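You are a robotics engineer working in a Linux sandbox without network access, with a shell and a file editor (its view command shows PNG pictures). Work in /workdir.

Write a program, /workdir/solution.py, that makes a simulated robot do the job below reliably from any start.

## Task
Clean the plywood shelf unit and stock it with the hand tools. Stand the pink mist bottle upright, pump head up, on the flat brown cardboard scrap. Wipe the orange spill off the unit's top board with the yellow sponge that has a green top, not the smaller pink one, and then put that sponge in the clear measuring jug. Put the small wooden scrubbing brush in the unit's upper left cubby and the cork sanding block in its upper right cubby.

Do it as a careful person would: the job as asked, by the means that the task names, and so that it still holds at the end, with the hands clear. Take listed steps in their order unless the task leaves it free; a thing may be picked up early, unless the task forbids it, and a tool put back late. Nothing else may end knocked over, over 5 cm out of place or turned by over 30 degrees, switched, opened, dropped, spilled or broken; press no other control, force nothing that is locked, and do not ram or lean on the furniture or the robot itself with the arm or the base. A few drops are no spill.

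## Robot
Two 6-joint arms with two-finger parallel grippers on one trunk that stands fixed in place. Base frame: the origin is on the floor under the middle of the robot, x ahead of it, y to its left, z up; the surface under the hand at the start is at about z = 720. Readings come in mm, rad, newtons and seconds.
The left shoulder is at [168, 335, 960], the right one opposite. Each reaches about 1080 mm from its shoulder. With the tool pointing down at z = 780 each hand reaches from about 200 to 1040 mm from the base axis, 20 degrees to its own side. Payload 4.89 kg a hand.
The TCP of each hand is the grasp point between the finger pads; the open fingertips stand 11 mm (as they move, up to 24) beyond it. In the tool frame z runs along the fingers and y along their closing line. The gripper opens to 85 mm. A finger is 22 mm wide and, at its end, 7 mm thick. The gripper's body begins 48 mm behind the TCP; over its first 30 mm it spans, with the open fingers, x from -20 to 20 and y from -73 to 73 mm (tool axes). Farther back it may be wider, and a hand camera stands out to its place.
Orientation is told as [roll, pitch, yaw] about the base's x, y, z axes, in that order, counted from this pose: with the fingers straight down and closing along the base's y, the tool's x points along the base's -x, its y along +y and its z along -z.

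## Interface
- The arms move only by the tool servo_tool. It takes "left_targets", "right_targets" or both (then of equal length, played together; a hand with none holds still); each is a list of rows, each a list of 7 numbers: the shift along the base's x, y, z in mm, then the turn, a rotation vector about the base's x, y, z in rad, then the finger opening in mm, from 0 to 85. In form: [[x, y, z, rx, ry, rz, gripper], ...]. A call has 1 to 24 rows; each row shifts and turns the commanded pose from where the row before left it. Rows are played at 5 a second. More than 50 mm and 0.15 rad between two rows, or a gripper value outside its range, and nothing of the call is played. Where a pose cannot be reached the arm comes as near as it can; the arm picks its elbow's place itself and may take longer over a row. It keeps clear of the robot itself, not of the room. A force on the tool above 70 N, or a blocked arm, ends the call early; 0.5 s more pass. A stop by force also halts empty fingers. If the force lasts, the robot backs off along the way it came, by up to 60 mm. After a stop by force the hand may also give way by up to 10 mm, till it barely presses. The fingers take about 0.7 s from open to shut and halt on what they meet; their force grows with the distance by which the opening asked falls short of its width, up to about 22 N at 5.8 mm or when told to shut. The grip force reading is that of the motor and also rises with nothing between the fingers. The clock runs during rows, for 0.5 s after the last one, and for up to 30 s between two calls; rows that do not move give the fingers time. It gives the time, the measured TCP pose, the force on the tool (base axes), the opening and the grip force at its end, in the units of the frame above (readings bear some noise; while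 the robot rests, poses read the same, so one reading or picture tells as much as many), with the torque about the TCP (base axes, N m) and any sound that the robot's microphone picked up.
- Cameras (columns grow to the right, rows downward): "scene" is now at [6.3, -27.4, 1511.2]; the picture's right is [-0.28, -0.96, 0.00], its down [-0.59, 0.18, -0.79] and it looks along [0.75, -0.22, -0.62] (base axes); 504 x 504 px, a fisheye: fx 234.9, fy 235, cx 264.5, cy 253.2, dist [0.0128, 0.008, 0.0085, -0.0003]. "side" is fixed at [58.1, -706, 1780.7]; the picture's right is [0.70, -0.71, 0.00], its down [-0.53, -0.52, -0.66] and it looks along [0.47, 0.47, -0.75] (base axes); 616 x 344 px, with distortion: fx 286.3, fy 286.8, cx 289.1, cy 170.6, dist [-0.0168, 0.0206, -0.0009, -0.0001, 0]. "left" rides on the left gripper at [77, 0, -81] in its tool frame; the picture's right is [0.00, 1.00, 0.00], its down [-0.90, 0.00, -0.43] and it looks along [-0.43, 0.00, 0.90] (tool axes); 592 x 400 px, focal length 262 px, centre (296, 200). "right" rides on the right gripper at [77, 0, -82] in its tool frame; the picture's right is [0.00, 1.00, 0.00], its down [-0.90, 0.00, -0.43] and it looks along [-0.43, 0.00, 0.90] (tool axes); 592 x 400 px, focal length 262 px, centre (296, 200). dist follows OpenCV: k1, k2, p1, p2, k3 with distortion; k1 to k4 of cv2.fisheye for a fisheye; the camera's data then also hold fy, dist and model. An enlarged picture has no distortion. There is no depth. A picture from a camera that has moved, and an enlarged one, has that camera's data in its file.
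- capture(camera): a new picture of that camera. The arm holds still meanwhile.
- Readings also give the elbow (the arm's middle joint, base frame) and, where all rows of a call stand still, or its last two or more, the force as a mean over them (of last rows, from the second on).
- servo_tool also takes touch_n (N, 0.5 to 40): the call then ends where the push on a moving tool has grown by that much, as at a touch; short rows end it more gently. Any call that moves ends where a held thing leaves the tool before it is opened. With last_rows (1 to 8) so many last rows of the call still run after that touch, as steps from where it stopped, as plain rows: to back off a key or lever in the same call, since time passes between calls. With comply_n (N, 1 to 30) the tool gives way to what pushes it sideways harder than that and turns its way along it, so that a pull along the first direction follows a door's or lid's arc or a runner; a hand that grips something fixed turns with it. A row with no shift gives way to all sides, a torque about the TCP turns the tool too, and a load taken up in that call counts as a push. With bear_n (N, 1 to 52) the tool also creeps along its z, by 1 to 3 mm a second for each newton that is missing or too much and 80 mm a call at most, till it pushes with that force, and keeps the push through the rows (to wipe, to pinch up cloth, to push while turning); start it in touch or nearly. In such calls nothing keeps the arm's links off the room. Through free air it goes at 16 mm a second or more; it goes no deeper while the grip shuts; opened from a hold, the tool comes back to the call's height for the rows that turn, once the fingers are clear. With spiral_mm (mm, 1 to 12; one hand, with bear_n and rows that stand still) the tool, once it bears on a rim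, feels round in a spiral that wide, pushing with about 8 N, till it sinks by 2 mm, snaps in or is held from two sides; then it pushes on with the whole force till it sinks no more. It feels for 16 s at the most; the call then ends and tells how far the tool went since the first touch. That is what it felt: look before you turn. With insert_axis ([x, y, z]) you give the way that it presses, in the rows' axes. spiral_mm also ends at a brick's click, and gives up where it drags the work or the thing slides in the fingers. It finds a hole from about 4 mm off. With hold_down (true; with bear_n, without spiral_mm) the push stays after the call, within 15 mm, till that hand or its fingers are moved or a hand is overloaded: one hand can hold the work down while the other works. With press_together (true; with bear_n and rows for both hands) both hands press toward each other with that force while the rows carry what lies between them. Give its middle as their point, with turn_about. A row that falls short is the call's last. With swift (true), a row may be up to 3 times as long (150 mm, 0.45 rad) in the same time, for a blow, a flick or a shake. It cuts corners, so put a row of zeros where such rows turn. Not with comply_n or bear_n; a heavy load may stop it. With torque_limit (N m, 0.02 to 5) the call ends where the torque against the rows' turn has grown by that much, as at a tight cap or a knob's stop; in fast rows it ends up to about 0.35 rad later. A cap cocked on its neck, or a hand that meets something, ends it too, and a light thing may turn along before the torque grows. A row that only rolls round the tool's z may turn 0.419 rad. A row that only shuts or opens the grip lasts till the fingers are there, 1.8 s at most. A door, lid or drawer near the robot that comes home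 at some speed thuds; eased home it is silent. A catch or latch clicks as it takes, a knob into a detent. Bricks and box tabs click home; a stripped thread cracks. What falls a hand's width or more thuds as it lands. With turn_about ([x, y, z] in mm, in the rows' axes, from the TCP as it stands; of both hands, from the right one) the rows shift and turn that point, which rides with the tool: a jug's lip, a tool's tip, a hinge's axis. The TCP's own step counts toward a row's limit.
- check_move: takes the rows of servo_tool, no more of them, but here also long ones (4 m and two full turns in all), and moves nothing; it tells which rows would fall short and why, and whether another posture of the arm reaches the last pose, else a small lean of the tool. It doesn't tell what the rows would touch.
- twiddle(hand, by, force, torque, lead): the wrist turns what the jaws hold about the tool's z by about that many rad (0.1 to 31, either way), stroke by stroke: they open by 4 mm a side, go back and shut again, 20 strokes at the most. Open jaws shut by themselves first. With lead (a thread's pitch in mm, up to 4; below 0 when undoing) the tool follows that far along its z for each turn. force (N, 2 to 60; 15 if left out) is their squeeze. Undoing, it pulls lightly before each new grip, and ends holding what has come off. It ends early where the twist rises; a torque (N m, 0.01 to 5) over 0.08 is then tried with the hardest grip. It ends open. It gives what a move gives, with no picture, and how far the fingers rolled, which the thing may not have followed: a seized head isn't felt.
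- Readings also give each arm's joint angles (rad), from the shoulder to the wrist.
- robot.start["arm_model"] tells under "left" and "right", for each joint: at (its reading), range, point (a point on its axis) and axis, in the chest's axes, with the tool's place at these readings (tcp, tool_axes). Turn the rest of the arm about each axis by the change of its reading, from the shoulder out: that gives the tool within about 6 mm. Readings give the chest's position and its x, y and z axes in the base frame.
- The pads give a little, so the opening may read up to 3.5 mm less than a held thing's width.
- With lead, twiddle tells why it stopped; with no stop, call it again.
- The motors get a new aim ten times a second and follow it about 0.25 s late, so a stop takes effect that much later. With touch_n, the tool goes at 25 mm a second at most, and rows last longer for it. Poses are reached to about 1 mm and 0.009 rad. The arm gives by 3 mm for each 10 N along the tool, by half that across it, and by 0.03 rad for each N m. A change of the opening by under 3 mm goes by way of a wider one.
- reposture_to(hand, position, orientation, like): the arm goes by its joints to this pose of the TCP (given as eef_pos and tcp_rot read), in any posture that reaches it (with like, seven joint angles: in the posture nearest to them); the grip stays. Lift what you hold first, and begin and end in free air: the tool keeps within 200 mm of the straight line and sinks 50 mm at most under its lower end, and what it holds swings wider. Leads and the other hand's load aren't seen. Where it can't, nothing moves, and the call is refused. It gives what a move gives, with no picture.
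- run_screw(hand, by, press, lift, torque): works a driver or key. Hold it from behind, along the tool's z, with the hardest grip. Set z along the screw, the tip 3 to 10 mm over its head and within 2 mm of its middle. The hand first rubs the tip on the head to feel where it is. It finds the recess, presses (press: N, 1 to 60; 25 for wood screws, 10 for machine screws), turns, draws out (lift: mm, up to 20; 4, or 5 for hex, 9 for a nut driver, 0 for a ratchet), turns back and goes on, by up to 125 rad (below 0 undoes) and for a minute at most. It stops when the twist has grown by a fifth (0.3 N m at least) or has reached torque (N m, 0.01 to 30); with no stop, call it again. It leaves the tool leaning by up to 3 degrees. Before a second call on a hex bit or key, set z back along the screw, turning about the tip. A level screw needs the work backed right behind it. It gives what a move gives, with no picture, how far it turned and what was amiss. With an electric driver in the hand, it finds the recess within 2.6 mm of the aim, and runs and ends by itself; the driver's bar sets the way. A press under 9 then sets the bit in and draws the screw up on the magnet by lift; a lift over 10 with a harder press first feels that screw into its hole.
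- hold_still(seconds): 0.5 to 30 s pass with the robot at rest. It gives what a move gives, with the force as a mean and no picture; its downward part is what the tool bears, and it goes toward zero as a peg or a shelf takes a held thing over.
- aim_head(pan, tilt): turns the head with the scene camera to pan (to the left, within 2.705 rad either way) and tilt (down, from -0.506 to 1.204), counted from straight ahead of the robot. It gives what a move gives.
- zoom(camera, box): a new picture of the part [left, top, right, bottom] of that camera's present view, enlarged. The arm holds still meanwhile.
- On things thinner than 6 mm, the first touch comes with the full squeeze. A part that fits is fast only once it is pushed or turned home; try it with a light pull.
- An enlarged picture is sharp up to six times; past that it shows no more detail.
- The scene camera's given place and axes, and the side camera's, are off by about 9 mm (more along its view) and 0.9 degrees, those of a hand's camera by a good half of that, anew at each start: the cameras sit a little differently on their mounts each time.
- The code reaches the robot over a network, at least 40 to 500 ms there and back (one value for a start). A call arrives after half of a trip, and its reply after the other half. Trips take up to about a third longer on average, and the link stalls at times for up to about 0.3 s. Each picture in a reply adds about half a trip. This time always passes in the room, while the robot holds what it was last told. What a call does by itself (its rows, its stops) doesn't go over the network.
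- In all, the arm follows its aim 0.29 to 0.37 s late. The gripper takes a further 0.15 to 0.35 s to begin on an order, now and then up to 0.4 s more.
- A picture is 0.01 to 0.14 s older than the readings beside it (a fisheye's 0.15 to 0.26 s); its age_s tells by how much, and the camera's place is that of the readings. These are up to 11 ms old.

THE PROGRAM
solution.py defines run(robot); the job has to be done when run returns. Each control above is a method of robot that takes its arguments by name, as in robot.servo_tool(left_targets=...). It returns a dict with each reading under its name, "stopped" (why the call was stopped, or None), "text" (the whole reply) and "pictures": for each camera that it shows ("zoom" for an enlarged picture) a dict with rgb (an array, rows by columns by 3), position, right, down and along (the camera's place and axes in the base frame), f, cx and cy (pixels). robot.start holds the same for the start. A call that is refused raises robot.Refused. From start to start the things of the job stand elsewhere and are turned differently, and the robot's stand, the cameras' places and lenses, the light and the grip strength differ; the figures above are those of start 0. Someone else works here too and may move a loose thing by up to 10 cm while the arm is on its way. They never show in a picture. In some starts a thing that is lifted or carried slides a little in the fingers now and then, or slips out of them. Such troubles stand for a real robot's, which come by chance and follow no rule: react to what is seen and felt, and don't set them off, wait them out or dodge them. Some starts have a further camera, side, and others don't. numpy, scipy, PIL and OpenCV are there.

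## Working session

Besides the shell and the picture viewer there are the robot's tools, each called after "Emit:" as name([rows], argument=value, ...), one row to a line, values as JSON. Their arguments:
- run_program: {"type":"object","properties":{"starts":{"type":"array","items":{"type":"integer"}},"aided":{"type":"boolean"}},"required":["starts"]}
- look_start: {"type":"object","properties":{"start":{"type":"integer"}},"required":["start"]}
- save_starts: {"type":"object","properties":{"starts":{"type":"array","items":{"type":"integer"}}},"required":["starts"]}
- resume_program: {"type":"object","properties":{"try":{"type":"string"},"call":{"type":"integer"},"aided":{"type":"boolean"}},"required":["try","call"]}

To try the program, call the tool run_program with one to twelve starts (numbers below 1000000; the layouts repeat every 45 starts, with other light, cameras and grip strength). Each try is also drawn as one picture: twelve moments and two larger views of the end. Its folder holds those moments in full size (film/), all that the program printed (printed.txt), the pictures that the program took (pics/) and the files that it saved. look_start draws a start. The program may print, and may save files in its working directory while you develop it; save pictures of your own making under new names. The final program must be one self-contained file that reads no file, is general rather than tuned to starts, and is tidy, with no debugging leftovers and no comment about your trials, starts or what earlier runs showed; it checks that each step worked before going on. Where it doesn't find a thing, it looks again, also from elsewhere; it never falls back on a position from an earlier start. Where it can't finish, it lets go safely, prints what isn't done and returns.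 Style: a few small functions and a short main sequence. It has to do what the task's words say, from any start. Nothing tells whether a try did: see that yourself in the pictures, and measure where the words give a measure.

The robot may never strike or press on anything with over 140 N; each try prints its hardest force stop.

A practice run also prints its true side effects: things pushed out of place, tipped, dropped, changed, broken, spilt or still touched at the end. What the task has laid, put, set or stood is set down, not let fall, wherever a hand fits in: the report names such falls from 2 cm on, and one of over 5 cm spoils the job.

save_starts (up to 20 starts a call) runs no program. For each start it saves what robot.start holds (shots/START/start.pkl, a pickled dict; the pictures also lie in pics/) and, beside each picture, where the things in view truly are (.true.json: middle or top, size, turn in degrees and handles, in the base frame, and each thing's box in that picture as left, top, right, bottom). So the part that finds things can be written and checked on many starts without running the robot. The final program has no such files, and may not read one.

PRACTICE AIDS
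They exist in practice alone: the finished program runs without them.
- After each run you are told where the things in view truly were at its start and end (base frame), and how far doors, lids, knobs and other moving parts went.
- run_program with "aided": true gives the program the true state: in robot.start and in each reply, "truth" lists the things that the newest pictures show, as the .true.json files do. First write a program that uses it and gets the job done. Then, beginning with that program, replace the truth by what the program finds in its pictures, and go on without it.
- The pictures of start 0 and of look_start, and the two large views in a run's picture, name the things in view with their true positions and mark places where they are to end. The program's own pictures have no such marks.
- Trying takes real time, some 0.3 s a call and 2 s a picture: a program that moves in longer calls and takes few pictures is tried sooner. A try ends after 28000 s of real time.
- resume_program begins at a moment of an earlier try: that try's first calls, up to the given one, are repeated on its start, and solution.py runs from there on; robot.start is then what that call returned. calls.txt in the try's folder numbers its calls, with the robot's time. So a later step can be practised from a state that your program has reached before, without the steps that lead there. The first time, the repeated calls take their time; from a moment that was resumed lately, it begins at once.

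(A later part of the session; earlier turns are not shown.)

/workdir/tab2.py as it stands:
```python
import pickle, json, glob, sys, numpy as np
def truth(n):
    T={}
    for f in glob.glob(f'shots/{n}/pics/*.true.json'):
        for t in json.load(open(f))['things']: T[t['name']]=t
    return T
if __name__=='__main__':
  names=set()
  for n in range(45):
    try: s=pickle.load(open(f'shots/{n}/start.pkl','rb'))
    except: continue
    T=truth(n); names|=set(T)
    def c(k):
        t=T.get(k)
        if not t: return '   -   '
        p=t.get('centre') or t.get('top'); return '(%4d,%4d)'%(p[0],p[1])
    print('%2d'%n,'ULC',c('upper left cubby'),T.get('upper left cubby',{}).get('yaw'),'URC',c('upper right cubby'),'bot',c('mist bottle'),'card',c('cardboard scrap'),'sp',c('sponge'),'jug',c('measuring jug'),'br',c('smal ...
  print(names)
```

View /tmp/m.png

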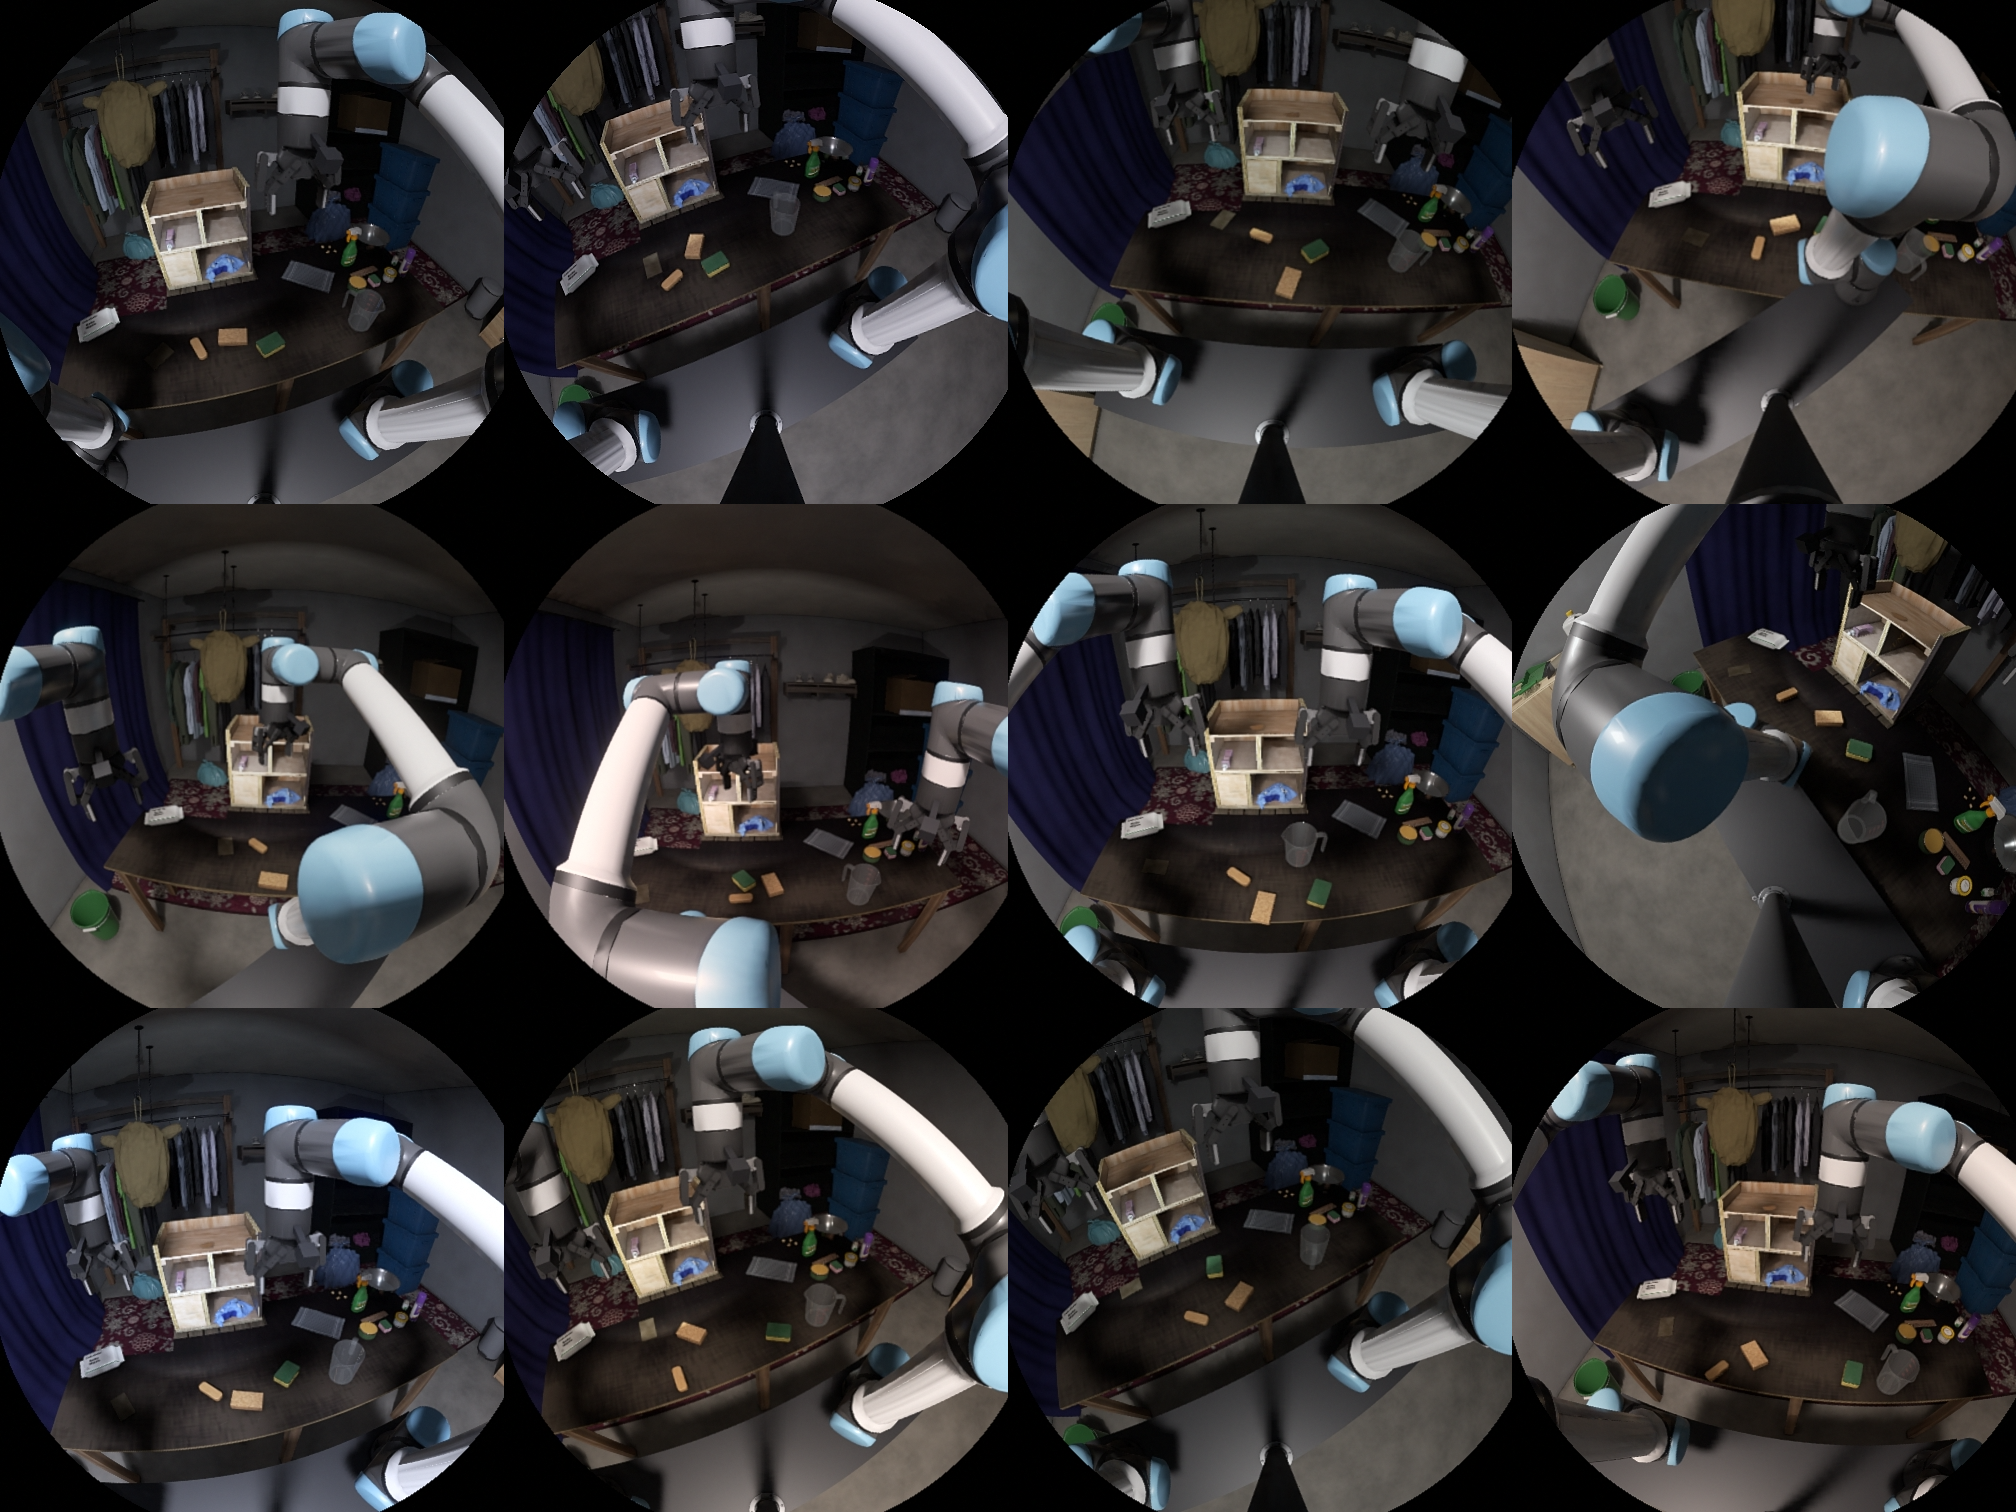

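```bash
cd /workdir; cat > solution.py <<'E'
import numpy as np, os, sys
def run(robot):
    print(os.getcwd(), __file__ if '__file__' in globals() else None, sys.path, os.path.exists('/workdir/tab2.py'))
    print([m for m in dir(robot) if not m.startswith('_')])
    for cam, box in [('scene',[135,160,265,290]),('scene',[150,205,210,265]),('scene',[165,170,235,220]),('scene',[135,300,295,400]),('scene',[320,230,420,340]),('scene',[240,90,360,220]),
                     ('side',[255,30,400,170]),('side',[300,200,460,340]),('right',[270,100,490,220]),('right',[380,300,450,380])]:
        r = robot.zoom(camera=cam, box=box)
        p = r['pictures']['zoom']
        print(cam, box, {k:(v if k!='rgb' else v.shape) for k,v in p.items()})
    print(r['text'])
    r = robot.check_move(left_targets=[[300,-300,-200,0,0,0,85],[0,0,0,0,0,3.0,85],[0,0,0,0,-1.0,0,85],[500,0,0,0,0,0,85]])
    print(r)
    r = robot.servo_tool(left_targets=[[20,-20,0,0,0,0,85]]*3)
    print(r['text'], list(r['pictures']))
    print(r.keys())
E
```

```text
(no output)
```

Emit:
run_program(starts=[0], aided=true)

```text
start 0: the program ran to its end; ended at 4 s after 12 calls; force stops 0; side effects: sponge was laid on the spill, not wiped over it; picture: runs/003_start0/film.png
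truly, at the start (base frame, mm): mist bottle middle [919.0, 131.0, 966.0], turned -91.0 degrees; cardboard scrap middle [494.0, 247.0, 722.0], turned -51.0 degrees; sponge middle [436.0, -184.0, 736.0]; measuring jug middle [431.0, -570.0, 792.0], turned 27.0 degrees; small scrubbing brush middle [483.0, 81.0, 737.0], turned -161.0 degrees; upper left cubby top [990.0, 87.0, 949.0], turned -90.0 degrees; sanding block middle [509.0, -55.0, 735.0], turned -103.0 degrees; upper right cubby top [990.0, -116.0, 949.0], turned -90.0 degrees
truly, at the end (base frame, mm): mist bottle middle [919.0, 131.0, 966.0], turned -91.0 degrees; cardboard scrap middle [494.0, 247.0, 722.0], turned -51.0 degrees; sponge middle [436.0, -184.0, 736.0]; measuring jug middle [431.0, -570.0, 792.0], turned 27.0 degrees; small scrubbing brush middle [483.0, 81.0, 737.0], turned -161.0 degrees; upper left cubby top [990.0, 87.0, 949.0], turned -90.0 degrees; sanding block middle [509.0, -55.0, 735.0], turned -103.0 degrees; upper right cubby top [990.0, -116.0, 949.0], turned -90.0 degrees
ts end (1 is at the shoulder); short by 54.0 mm and 0.0 rad; no clear posture reaches the last pose from here)', 'truth': [{'name': 'mist bottle', 'centre': [919.0, 131.0, 966.0], 'size': [35.0, 35.0, 108.0], 'yaw': -91.0, 'tilt': 90, 'foot_top_z': [949.0, 984.0]}, {'name': 'cardboard scrap', 'centre': [494.0, 247.0, 722.0], 'size': [110.0, 70.0, 4.0], 'yaw': -51.0, 'tilt': 0, 'foot_top_z': [720.0, 724.0]}, {'name': 'sponge', 'centre': [436.0, -184.0, 736.0], 'corners': [[477.0, -219.0, 723.0], [453.0, -133.0, 723.0], [395.0, -149.0, 723.0], [419.0, -235.0, 737.0]], 'top_z': 752.0}, {'name': 'measuring jug', 'centre': [431.0, -570.0, 792.0], 'size': [173.0, 120.0, 145.0], 'yaw': 27.0, 'tilt': 0, 'foot_top_z':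 [720.0, 865.0], 'handles': [[502.0, -533.0, 800.0]]}, {'name': 'small scrubbing brush', 'centre': [483.0, 81.0, 737.0], 'size': [95.0, 36.0, 34.0], 'yaw': -161.0, 'tilt': 0, 'foot_top_z': [720.0, 754.0]}, {'name': 'upper left cubby', 'top': [990.0, 87.0, 949.0], 'size': [182.0, 272.0], 'yaw': -90.0}, {'name': 'sanding block', 'centre': [509.0, -55.0, 735.0], 'size': [110.0, 62.0, 30.0], 'yaw': -103.0, 'tilt': 0, 'foot_top_z': [720.0, 750.0]}, {'name': 'upper right cubby', 'top': [990.0, -116.0, 949.0], 'size': [173.0, 272.0], 'yaw': -90.0}], 'pictures': {}}
clock: 3.7
left_eef_pos: [435.3, 543.9, 1271.9]
left_tcp_rot: [0.002, 0.002, 0.0]
left_ft_force: [0.1, 0.0, -0.1]
left_moment: [0.01, 0.03, -0.03]
left_opening: 85.1
left_grip_force: 0.1
left_joint angles: [-0.663, -0.223, 0.0, 1.429, 1.206, 1.574, -0.663]
left_elbow: [-9.3, 354.3, 1371.8]
right_eef_pos: [338.8, -189.0, 1344.9]
right_tcp_rot: [0.0, 0.0, 0.0]
right_ft_force: [0.0, 0.2, -1.0]
right_moment: [0.0, -0.01, -0.01]
right_opening: 85.3
right_grip_force: 0.1
right_joint angles: [0.312, -0.222, 0.0, 1.22, 0.998, 1.571, 0.314]
right_elbow: [-30.4, -443.5, 1374.9]
left joints allow a turn about the tool's z of: [2.269, -3.665]
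chest position: [-0.1, 0.1, 960.0]
chest axes: [[1.0, -0.0001, 0.0], [0.0001, 1.0, 0.0], [0.0, 0.0, 1.0]]
head pan, tilt: [-0.288, 0.665] []
dict_keys(['stopped', 'text', 'clock', 'left_eef_pos', 'left_tcp_rot', 'left_ft_force', 'left_moment', 'left_opening', 'left_grip_force', 'left_joint angles', 'left_elbow', 'right_eef_pos', 'right_tcp_rot', 'right_ft_force', 'right_moment', 'right_opening', 'right_grip_force', 'right_joint angles', 'right_elbow', "left joints allow a turn about the tool's z of", 'chest position', 'chest axes', 'head pan, tilt', 'truth', 'pictures'])
```

```bash
cd /workdir; ls runs/003_start0 runs/003_start0/pics runs/003_start0/film; head -c 2500 runs/003_start0/printed.txt; cat runs/003_start0/calls.txt
cat > mont.py <<'E'
import sys, glob
from PIL import Image, ImageDraw
def mont(files, out='/tmp/m.png', cols=3, w=640, gamma=1.0, label=True):
    ims=[Image.open(f).convert('RGB') if isinstance(f,str) else Image.fromarray(f) for f in files]
    ims=[im.resize((w,int(im.height*w/im.width)),Image.LANCZOS) for im in ims]
    if gamma!=1: ims=[im.point(lambda v:255*(v/255)**gamma) for im in ims]
    rows=[ims[i:i+cols] for i in range(0,len(ims),cols)]
    H=sum(max(i.height for i in r) for r in rows)
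    W=Image.new('RGB',(w*cols,H)); y=0;k=0
    for r in rows:
        for j,im in enumerate(r):
            W.paste(im,(j*w,y))
            if label: ImageDraw.Draw(W).text((j*w+3,y+3),files[k].split('/')[-1] if isinstance(files[k],str) else str(k),fill=(255,255,0))
            k+=1
        y+=max(i.height for i in r)
    W.save(out)
if __name__=='__main__':
    import argparse
    a=argparse.ArgumentParser(); a.add_argument('f',nargs='+'); a.add_argument('-c',type=int,default=3); a.add_argument('-w',type=int,default=640); a.add_argument('-g',type=float,default=1.0); a.add_argument('-o',default='/tmp/m.png')
    a=a.parse_args(); mont(a.f,a.o,a.c,a.w,a.g)
E
python3 mont.py runs/003_start0/pics/*zoom*.png -c 4 -w 480
```

```text
runs/003_start0:
calls.txt
film
film.png
pics
printed.txt
solution.py

runs/003_start0/film:
00_0s.png
01_0s.png
02_0s.png
03_0s.png
04_0s.png
05_0s.png
06_4s.png
07_4s.png
08_4s.png
09_4s.png
10_4s.png
11_4s.png

runs/003_start0/pics:
000_left.json
000_left.png
000_right.json
000_right.png
000_scene.json
000_scene.png
000_side.json
000_side.png
001_zoom.json
001_zoom.png
002_zoom.json
002_zoom.png
003_zoom.json
003_zoom.png
004_zoom.json
004_zoom.png
005_zoom.json
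005_zoom.png
006_zoom.json
006_zoom.png
007_zoom.json
007_zoom.png
008_zoom.json
008_zoom.png
009_zoom.json
009_zoom.png
010_zoom.json
010_zoom.png
['Refused', 'start']
scene [135, 160, 265, 290] {'position': array([   6.3,  -27.4, 1511.2]), 'right': array([-0.2844, -0.9587,  0.    ]), 'down': array([-0.5918,  0.1756, -0.7867]), 'along': array([ 0.7542, -0.2238, -0.6173]), 'f': 775.7, 'cx': 502.2, 'cy': 364.5, 'age_s': 0.191, 'rgb': (504, 504, 3)}
scene [150, 205, 210, 265] {'position': array([   6.3,  -27.4, 1511.2]), 'right': array([-0.2844, -0.9587,  0.    ]), 'down': array([-0.5918,  0.1756, -0.7867]), 'along': array([ 0.7542, -0.2238, -0.6173]), 'f': 1684.7, 'cx': 902.2, 'cy': 395.5, 'age_s': 0.211, 'rgb': (504, 504, 3)}
scene [165, 170, 235, 220] {'position': array([   6.3,  -27.4, 1511.2]), 'right': array([-0.2844, -0.9587,  0.    ]), 'down': array([-0.5918,  0.1756, -0.7867]), 'along': array([ 0.7542, -0.2238, -0.6173]), 'f': 1471.2, 'cx': 690.7, 'cy': 645.8, 'age_s': 0.196, 'rgb': (504, 504, 3)}
scene [135, 300, 295, 400] {'position': array([   6.3,  -27.4, 1511.2]), 'right': array([-0.2844, -0.9587,  0.    ]), 'down': array([-0.5918,  0.1756, -0.7867]), 'along': array([ 0.7542, -0.2238, -0.6173]), 'f': 586.1, 'cx': 416.1, 'cy': -43.5, 'age_s': 0.216, 'rgb': (504, 504, 3)}
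scene [320, 230, 420, 340] {'position': array([   6.3,  -27.4, 1511.2]), 'right': array([-0.2844, -0.9587,  0.    ]), 'down': array([-0.5918,  0.1756, -0.7867]), 'along': array([ 0.7542, -0.2238, -0.6173]), 'f': 881.9, 'cx': -212.9, 'cy': 102.6, 'age_s': 0.201, 'rgb': (504, 504, 3)}
scene [240, 90, 360, 220] {'position': array([   6.3,  -27.4, 1511.2]), 'right': array([-0.2845, -0.9587,  0.    ]), 'down': array([-0.5918,  0.1756, -0.7867]), 'along': array([ 0.7542, -0.2238, -0.6173]), 'f': 685.2, 'cx': 118.1, 'cy': 601.5, 'age_s': 0.187, 'rgb': (504, 504, 3)}
side [255, 30, 400, 170] {'position': array([  58.1, -706. , 1780.7]), 'right': array([ 0.7016, -0.7126,  0.    ]), 'down': array([-0.533 , -0.5248, -0.6638]), 'along': array([ 0.473 ,  0.4657, -0.7479]), 'f': 708.2, 'cx': 212.7, 'cy': 347.8, 'age_s': 0.039, 'rgb': (346, 616, 3)}
side [300, 200, 460, 340] {'position': array([  58.1, -706. , 17801 0.1 s zoom
2 0.3 s zoom
3 0.6 s zoom
4 0.8 s zoom
5 1.0 s zoom
6 1.2 s zoom
7 1.4 s zoom
8 1.7 s zoom
9 1.9 s zoom
10 2.1 s zoom
11 2.3 s check_move
12 3.7 s servo_tool
```

View /tmp/m.png

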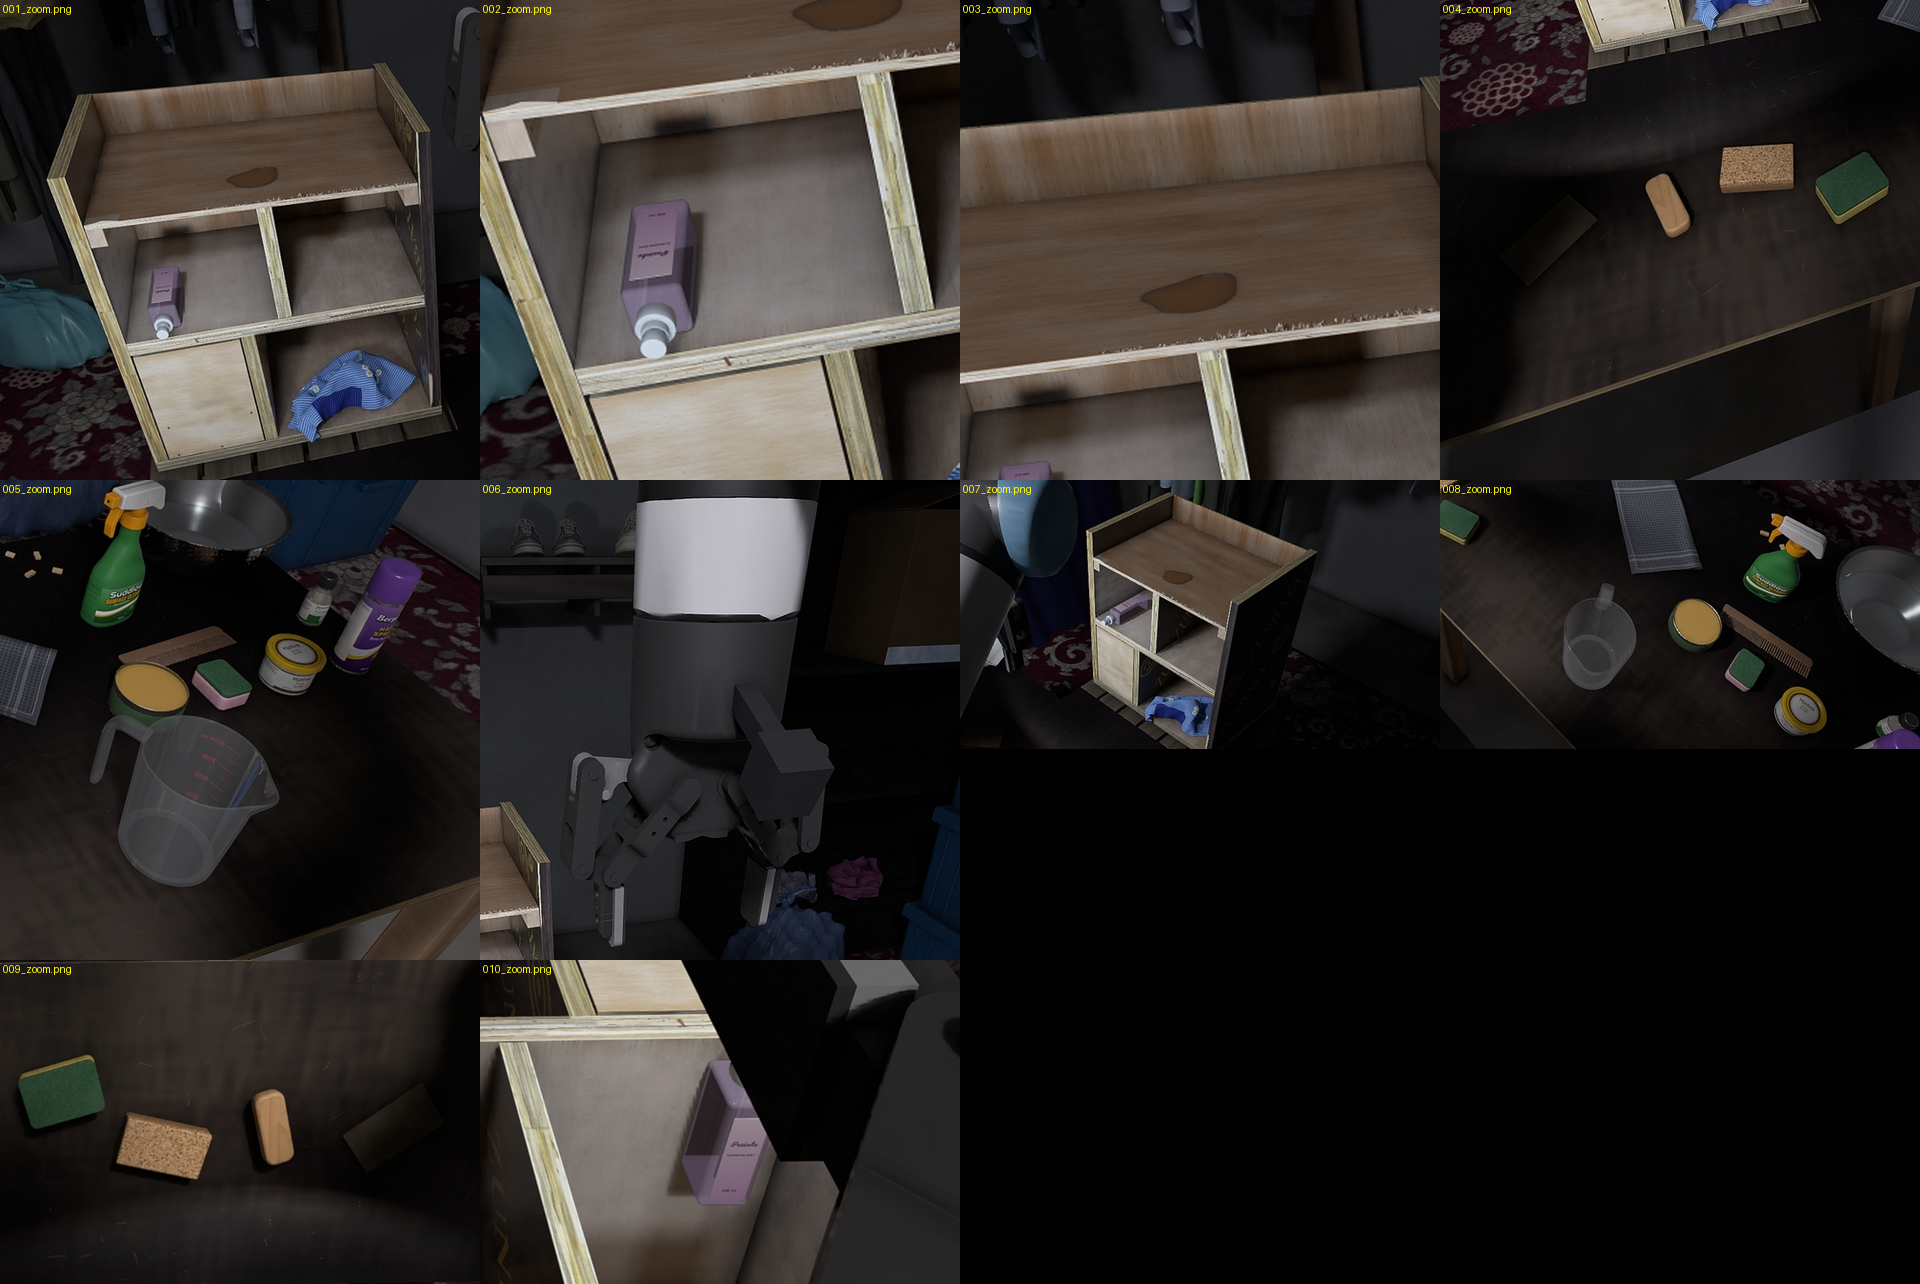

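```bash
cd /workdir; mkdir -p parts
cat > base.py <<'E'
import numpy as np, cv2
from scipy.spatial.transform import Rotation
X, Y, Z = np.eye(3)
DOWN = np.diag([-1.0, 1.0, -1.0])
def turn(v): return Rotation.from_rotvec(v).as_matrix()
def turn_vector(R): return Rotation.from_matrix(R).as_rotvec()
def tool_axes(heading, lean, over=True):
    """fingers lean from straight down toward heading; camera on the upper side if over"""
    return turn(Z*heading) @ turn(-Y*lean) @ (turn(Z*np.pi) if over else np.eye(3)) @ DOWN
UPPER, FORE, OFFSET, WRIST, TOOL = 425.0, 392.0, 134.0, 100.0, 242.0
class Arm:
    def __init__(self, robot, name):
        self.robot, self.name = robot, name
        self.s = 1 if name == 'right' else -1
        m = robot.start['arm_model'][name]
        self.base = np.array(m['point'][0]) + robot.start['chest position']
        self.range = np.delete(np.array(m['range']), 2, 0)
        self.note(robot.start)
        self.grip = 85.0
    def note(self, r):
        n = self.name
        self.p = np.array(r[n+'_eef_pos'])
        self.R = Rotation.from_euler('xyz', r[n+'_tcp_rot']).as_matrix() @ DOWN
        self.q = np.delete(r[n+'_joint angles'], 2)
        self.opening = r[n+'_opening']; self.force = np.array(r[n+'_ft_force']); self.last = r
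        return r
    def fk(self, q):
        s = self.s; psi = s*q[0]
        h = np.array([np.cos(psi), np.sin(psi), 0]); n = np.cross(Z, h)
        phi = q[1]+q[2]-q[3]
        a = np.cos(phi)*h - np.sin(phi)*Z; u = np.cos(phi)*Z + np.sin(phi)*h
        w = self.base + UPPER*(np.sin(q[1])*h+np.cos(q[1])*Z) + FORE*(np.sin(q[1]+q[2])*h+np.cos(q[1]+q[2])*Z) + s*OFFSET*n + WRIST*a
        b = -s*(q[4]-np.pi/2)
        z = -u*np.cos(b) + n*np.sin(b)
        x = -a*np.cos(s*q[5]) - np.cross(z, a)*np.sin(s*q[5])
        return w + TOOL*z, np.column_stack([x, np.cross(z, x), z])
    def ik(self, p, R):
        s = self.s; x, z = R[:,0], R[:,2]
        w = p - TOOL*z - self.base
        r = np.hypot(w[0], w[1])
        if r < OFFSET+20: return None
        psi = np.arctan2(w[1], w[0]) - s*np.arcsin(OFFSET/r)
        h = np.array([np.cos(psi), np.sin(psi), 0]); n = np.cross(Z, h)
        b = np.arcsin(z@n)
        phi = np.arctan2(-z@h, -z@Z)
        a = np.cos(phi)*h - np.sin(phi)*Z
        w1 = w - WRIST*a
        fx, fz = w1@h, w1[2]
        c = (fx*fx+fz*fz-UPPER**2-FORE**2)/(2*UPPER*FORE)
        if abs(c) > 1: return None
        el = np.arccos(c)
        sh = np.arctan2(fx, fz) - np.arctan2(FORE*np.sin(el), UPPER+FORE*np.cos(el))
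        q = np.array([s*psi, sh, el, sh+el-phi, np.pi/2 - s*b, s*np.arctan2(-x@np.cross(z,a), -x@a)])
        return q if np.all((q > self.range[:,0]+.02) & (q < self.range[:,1]-.02)) else None
    def play(self, poses, **kw):
        rows, p, R = [], self.p, self.R
        for p2, R2 in poses:
            rows.append([*(p2-p), *turn_vector(R2@R.T), self.grip]); p, R = p2, R2
        for i in range(0, len(rows), 24):
            r = self.note(self.robot.servo_tool(**{self.name+'_targets': [[float(v) for v in row] for row in rows[i:i+24]]}, **kw))
            if r['stopped']: break
        return r
    def line(self, p, R=None, step=40, **kw):
        R = self.R if R is None else R
        v = turn_vector(R@self.R.T); p = np.array(p, float)
        n = int(max(np.linalg.norm(p-self.p)/step, np.linalg.norm(v)/0.12))+1
        return self.play([(self.p+(p-self.p)*t, turn(v*t)@self.R) for t in np.arange(1,n+1)/n], **kw)
    def joints(self, q, step=40):
        ts = np.linspace(0,1,101); P = [self.fk(self.q+(q-self.q)*t) for t in ts]
        c = np.cumsum([0]+[max(np.linalg.norm(b[0]-a[0])/step, np.linalg.norm(turn_vector(b[1]@a[1].T))/0.13) for a,b in zip(P,P[1:])])
        n = int(c[-1])+1
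        return self.play([self.fk(self.q+(q-self.q)*t) for t in np.interp(np.arange(1,n+1)/n*c[-1], c, ts)])
    def go(self, p, R, step=40):
        q = self.ik(np.array(p,float), R)
        assert q is not None, ('no ik', p)
        return self.joints(q, step)
    def open(self, w):
        self.grip = w
        return self.play([(self.p, self.R)])
E
python3 - <<'E'
import pickle,sys; sys.path.insert(0,'/workdir')
from base import *
class R: pass
for n in (0,3,5):
    r=R(); r.start=pickle.load(open(f'/workdir/shots/{n}/start.pkl','rb'))
    for nm in ('left','right'):
        a=Arm(r,nm); p,Rm=a.fk(a.q); print(np.round(p-a.p,1), np.round(turn_vector(Rm@a.R.T),3), np.round(a.ik(a.p,a.R)-a.q,3))
r.start=pickle.load(open(f'/workdir/shots/0/start.pkl','rb'))
L,Rr=Arm(r,'left'),Arm(r,'right')
for p,R_ in [((700,60,1000),tool_axes(0,1.2)),((700,60,1000),tool_axes(0,1.2,False)),((890,131,970),tool_axes(0,1.1)),((930,-15,1140),tool_axes(-.3,.9))]:
    print(L.ik(np.array(p,float),R_),Rr.ik(np.array(p,float),R_))
E
cat > solution.py <<'E'
import sys; sys.path.insert(0,'/workdir')
from base import *
def run(robot):
    L, R = Arm(robot,'left'), Arm(robot,'right')
    R.joints(np.array([-0.7,-0.3,1.48,1.18,1.57,-0.7]))
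    r = robot.capture(camera='scene')
    def shot(a):
        a.play([(a.p,a.R)]*2)
        r = robot.capture(camera=a.name); print(a.q, a.p, np.round(a.fk(a.q)[0]-a.p,1), r['clock'])
    L.go((560,60,1150), tool_axes(0,1.2,False)); shot(L)
    L.go((620,0,950), tool_axes(0,1.1,False)); shot(L)
    L.go((660,200,1100), tool_axes(-.5,1.0,False)); shot(L)
    L.go((640,0,1100), tool_axes(0,1.3)); shot(L)
    L.go((680,-100,1000), tool_axes(0.2,1.4)); shot(L)
    L.go((740,100,980), tool_axes(0.0,1.4)); shot(L)
    robot.zoom(camera='left', box=[120,60,420,260])
    L.go((760,100,1030), tool_axes(0.0,1.0)); shot(L)
    L.go((780,0,1280), tool_axes(-0.1,1.1)); shot(L)
    L.go((500,0,1150), tool_axes(0,0,False)); shot(L)
    robot.aim_head(pan=0, tilt=0.6)
    for yaw in (0, np.pi/2):
        for w in (85, 50, 20):
            L.grip = w
            L.go((500,0,1150), tool_axes(yaw,np.radians(0),False))
            L.open(w)
            robot.zoom(camera='scene', box=[200,170,320,290])
E
```

```text
[-0.3  0.1  0.1] [0. 0. 0.] [ 0.001  0.     0.     0.    -0.     0.001]
[ 0.1 -0.2  0.4] [ 0.    -0.002 -0.002] [ 0.     0.001  0.    -0.001 -0.    -0.002]
[-0.4  0.3 -0. ] [-0.  0. -0.] [ 0.     0.001 -0.001 -0.     0.     0.   ]
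[ 0.3  0.4 -0.1] [-0.001 -0.002 -0.   ] [-0.002  0.001 -0.001 -0.003 -0.    -0.002]
[ 0.2  0.2 -0.3] [-0.001  0.001 -0.   ] [-0.    -0.001 -0.    -0.    -0.    -0.   ]
[ 1.  -0.2  0.2] [-0.001  0.    -0.   ] [ 0.001 -0.002  0.003  0.002 -0.     0.001]
[ 0.46870689  0.62836177  1.84547871  3.63367371  2.00538001 -2.96013457] [ 0.64542472  0.75891275  1.57379436  3.45057052  2.16597501 -2.87521799]
[0.46870689 0.62836177 1.84547871 3.63367371 2.00538001 0.18145808] [0.64542472 0.75891275 1.57379436 3.45057052 2.16597501 0.26637466]
[ 0.24114586  0.84533411  1.41963069  3.35299329  1.78527095 -3.03049837] [ 0.56783689  1.17677333  0.7293504   2.9337766   2.0706532  -2.85992709]
None [ 0.42723329  0.98512727  0.51682812  2.25715662  2.11853723 -2.63629586]
```

Emit:
run_program(starts=[0])

```text
start 0: the program crashed; ended at 9 s after 5 calls; force stops 0; side effects: sponge was laid on the spill, not wiped over it; picture: runs/004_start0/film.png
truly, at the start (base frame, mm): mist bottle middle [919.0, 131.0, 966.0], turned -91.0 degrees; cardboard scrap middle [494.0, 247.0, 722.0], turned -51.0 degrees; sponge middle [436.0, -184.0, 736.0]; measuring jug middle [431.0, -570.0, 792.0], turned 27.0 degrees; small scrubbing brush middle [483.0, 81.0, 737.0], turned -161.0 degrees; upper left cubby top [990.0, 87.0, 949.0], turned -90.0 degrees; sanding block middle [509.0, -55.0, 735.0], turned -103.0 degrees; upper right cubby top [990.0, -116.0, 949.0], turned -90.0 degrees
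truly, at the end (base frame, mm): mist bottle middle [919.0, 131.0, 966.0], turned -91.0 degrees; cardboard scrap middle [494.0, 247.0, 722.0], turned -51.0 degrees; sponge middle [436.0, -184.0, 736.0]; measuring jug middle [431.0, -570.0, 792.0], turned 27.0 degrees; small scrubbing brush middle [483.0, 81.0, 737.0], turned -161.0 degrees; upper left cubby top [990.0, 87.0, 949.0], turned -90.0 degrees; sanding block middle [509.0, -55.0, 735.0], turned -103.0 degrees; upper right cubby top [990.0, -116.0, 949.0], turned -90.0 degrees; mist button middle [837.0, 133.0, 966.0], slid to -0.0 (shut 0.0, open 5.0); pump head middle [905.0, 131.0, 966.0], turned -91.0 degrees; thin top board middle [989.0, -13.0, 1114.0], turned -90.0 degrees
truly, parts that move: mist button slides from 0 (shut) to 5 (open) mm: -0 at the start, -0 to -0 on the way, -0 at the end
Traceback (most recent call last):
  File "solution.py", line 10, in run
    L.go((560,60,1150), tool_axes(0,1.2,False)); shot(L)
                                                 ~~~~^^^
  File "solution.py", line 9, in shot
    r = robot.capture(camera=a.name); print(a.q, a.p, np.round(a.fk(a.q)[0]-a.p,1), r['clock'])
                                                                                    ~^^^^^^^^^
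KeyError: 'clock'
```

```bash
cd /workdir; sed -i "s/, r\['clock'\])/)/" solution.py
```

```text
(no output)
```

Emit:
run_program(starts=[0], aided=true)

```text
start 0: the program crashed; ended at 26 s after 17 calls; force stops 0; side effects: sponge was laid on the spill, not wiped over it; picture: runs/005_start0/film.png
truly, at the start (base frame, mm): mist bottle middle [919.0, 131.0, 966.0], turned -91.0 degrees; cardboard scrap middle [494.0, 247.0, 722.0], turned -51.0 degrees; sponge middle [436.0, -184.0, 736.0]; measuring jug middle [431.0, -570.0, 792.0], turned 27.0 degrees; small scrubbing brush middle [483.0, 81.0, 737.0], turned -161.0 degrees; upper left cubby top [990.0, 87.0, 949.0], turned -90.0 degrees; sanding block middle [509.0, -55.0, 735.0], turned -103.0 degrees; upper right cubby top [990.0, -116.0, 949.0], turned -90.0 degrees
truly, at the end (base frame, mm): mist bottle middle [919.0, 131.0, 966.0], turned -91.0 degrees; cardboard scrap middle [494.0, 247.0, 722.0], turned -51.0 degrees; sponge middle [436.0, -184.0, 736.0]; measuring jug middle [431.0, -570.0, 792.0], turned 27.0 degrees; small scrubbing brush middle [483.0, 81.0, 737.0], turned -161.0 degrees; upper left cubby top [990.0, 87.0, 949.0], turned -90.0 degrees; sanding block middle [509.0, -55.0, 735.0], turned -103.0 degrees; upper right cubby top [990.0, -116.0, 949.0], turned -90.0 degrees; mist button middle [837.0, 133.0, 966.0], slid to -0.0 (shut 0.0, open 5.0); pump head middle [905.0, 131.0, 966.0], turned -91.0 degrees; thin top board middle [989.0, -13.0, 1114.0], turned -90.0 degrees; striped rag middle [916.0, -77.0, 755.0], its own corners [[843.0, -34.0, 731.0], [909.0, -175.0, 739.0], [917.0, -75.0, 739.0], [870.0, 11.0, 739.0]], 27% lying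 open; plywood shelf unit middle [992.0, -13.0, 951.0], turned -90.0 degrees; plywood drawer middle [971.0, 113.0, 777.0], slid to 0.0 (shut 0.0, open 190.0)
truly, parts that move: mist button slides from 0 (shut) to 5 (open) mm: -0 at the start, -0 to -0 on the way, -0 at the end; plywood drawer slides from 0 (shut) to 190 (open) mm: 0 at the start, 0 to 0 on the way, 0 at the end
[0.616 0.171 2.032 3.332 2.136 0.25 ] [ 560.7   60.7 1150.6] [-0.5 -0.1 -0.4]
[0.639 0.641 1.906 3.547 2.135 0.328] [619.1  -1.1 949.2] [-0.2  0.1  0.4]
[-0.028  0.098  2.105  3.133  1.134 -0.309] [ 659.8  200.5 1100. ] [-0.1 -0.1  0.4]
[ 0.632  0.499  1.803  3.538  2.178 -2.946] [ 640.2    1.4 1099.9] [-0.4 -0.8  0.7]
[ 0.777  0.963  1.323  3.564  2.525 -2.899] [ 680.7 -100.4 1000. ] [-0.4 -0.6  1. ]
Traceback (most recent call last):
  File "solution.py", line 15, in run
    L.go((740,100,980), tool_axes(0.0,1.4)); shot(L)
    ~~~~^^^^^^^^^^^^^^^^^^^^^^^^^^^^^^^^^^^
  File "/workdir/base.py", line 75, in go
    assert q is not None, ('no ik', p)
           ^^^^^^^^^^^^^
AssertionError: ('no ik', (740, 100, 980))
```

```bash
cd /workdir; sed -i "s/L.go((740,100,980), tool_axes(0.0,1.4))/L.go((740,100,980), tool_axes(0.3,1.25))/; s/L.go((760,100,1030), tool_axes(0.0,1.0))/L.go((760,100,1030), tool_axes(0.1,1.0))/; s/L.go((780,0,1280), tool_axes(-0.1,1.1))/L.go((740,0,1280), tool_axes(0,1.1))/" solution.py
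```

```text
(no output)
```

Emit:
run_program(starts=[0], aided=true)

```text
start 0: the program ran to its end; ended at 63 s after 50 calls; force stops 0; side effects: sponge was laid on the spill, not wiped over it; picture: runs/006_start0/film.png
truly, at the start (base frame, mm): mist bottle middle [919.0, 131.0, 966.0], turned -91.0 degrees; cardboard scrap middle [494.0, 247.0, 722.0], turned -51.0 degrees; sponge middle [436.0, -184.0, 736.0]; measuring jug middle [431.0, -570.0, 792.0], turned 27.0 degrees; small scrubbing brush middle [483.0, 81.0, 737.0], turned -161.0 degrees; upper left cubby top [990.0, 87.0, 949.0], turned -90.0 degrees; sanding block middle [509.0, -55.0, 735.0], turned -103.0 degrees; upper right cubby top [990.0, -116.0, 949.0], turned -90.0 degrees
truly, at the end (base frame, mm): mist bottle middle [919.0, 131.0, 966.0], turned -91.0 degrees; cardboard scrap middle [494.0, 247.0, 722.0], turned -51.0 degrees; sponge middle [436.0, -184.0, 736.0]; measuring jug middle [431.0, -570.0, 792.0], turned 27.0 degrees; small scrubbing brush middle [483.0, 81.0, 737.0], turned -161.0 degrees; sanding block middle [509.0, -55.0, 735.0], turned -103.0 degrees; upper right cubby top [990.0, -116.0, 949.0], turned -90.0 degrees; mist button middle [837.0, 133.0, 966.0], slid to -0.0 (shut 0.0, open 5.0); pump head middle [905.0, 131.0, 966.0], turned -91.0 degrees
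truly, parts that move: mist button slides from 0 (shut) to 5 (open) mm: -0 at the start, -0 to -0 on the way, -0 at the end; plywood drawer slides from 0 (shut) to 190 (open) mm: 0 at the start, 0 to 0 on the way, 0 at the end
[0.618 0.171 2.026 3.323 2.142 0.253] [ 560.9   60.5 1151. ] [-0.2 -0.3  0.7]
[0.639 0.644 1.909 3.562 2.131 0.325] [618.3  -1.1 948.6] [-0.1 -0.4  0.7]
[-0.026  0.099  2.103  3.136  1.14  -0.307] [ 660.5  200.3 1100.5] [0.  0.3 0.7]
[ 0.632  0.501  1.803  3.538  2.182 -2.943] [ 640.3    1.3 1099.7] [-0.2  0.  -0.4]
[ 0.775  0.96   1.33   3.566  2.519 -2.899] [ 680.7 -100.2 1000.1] [-0.4  0.2  0.1]
[ 0.478  0.763  1.684  3.58   2.306 -2.838] [738.3  99.6 980.1] [0.2 0.8 0.4]
[ 0.375  0.55   1.689  3.187  1.965 -2.873] [ 760.4   99.4 1030.2] [0.6 0.6 0.1]
[ 0.518  0.415  1.269  2.723  2.026 -2.889] [7.4070e+02 1.0000e+00 1.2803e+03] [-0.4 -0.5  0.3]
[0.541 0.244 1.276 1.518 1.571 0.539] [ 5.0030e+02 -8.0000e-01  1.1499e+03] [-0.5  0.3  0.2]
```

```bash
cd /workdir; d=$(ls -d runs/*|tail -1); cat $d/printed.txt; python3 mont.py $(ls $d/pics/*.png | grep -v 000_) -c 4 -w 500
```

```text
[0.618 0.171 2.026 3.323 2.142 0.253] [ 560.9   60.5 1151. ] [-0.2 -0.3  0.7]
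[0.639 0.644 1.909 3.562 2.131 0.325] [618.3  -1.1 948.6] [-0.1 -0.4  0.7]
[-0.026  0.099  2.103  3.136  1.14  -0.307] [ 660.5  200.3 1100.5] [0.  0.3 0.7]
[ 0.632  0.501  1.803  3.538  2.182 -2.943] [ 640.3    1.3 1099.7] [-0.2  0.  -0.4]
[ 0.775  0.96   1.33   3.566  2.519 -2.899] [ 680.7 -100.2 1000.1] [-0.4  0.2  0.1]
[ 0.478  0.763  1.684  3.58   2.306 -2.838] [738.3  99.6 980.1] [0.2 0.8 0.4]
[ 0.375  0.55   1.689  3.187  1.965 -2.873] [ 760.4   99.4 1030.2] [0.6 0.6 0.1]
[ 0.518  0.415  1.269  2.723  2.026 -2.889] [7.4070e+02 1.0000e+00 1.2803e+03] [-0.4 -0.5  0.3]
[0.541 0.244 1.276 1.518 1.571 0.539] [ 5.0030e+02 -8.0000e-01  1.1499e+03] [-0.5  0.3  0.2]
```

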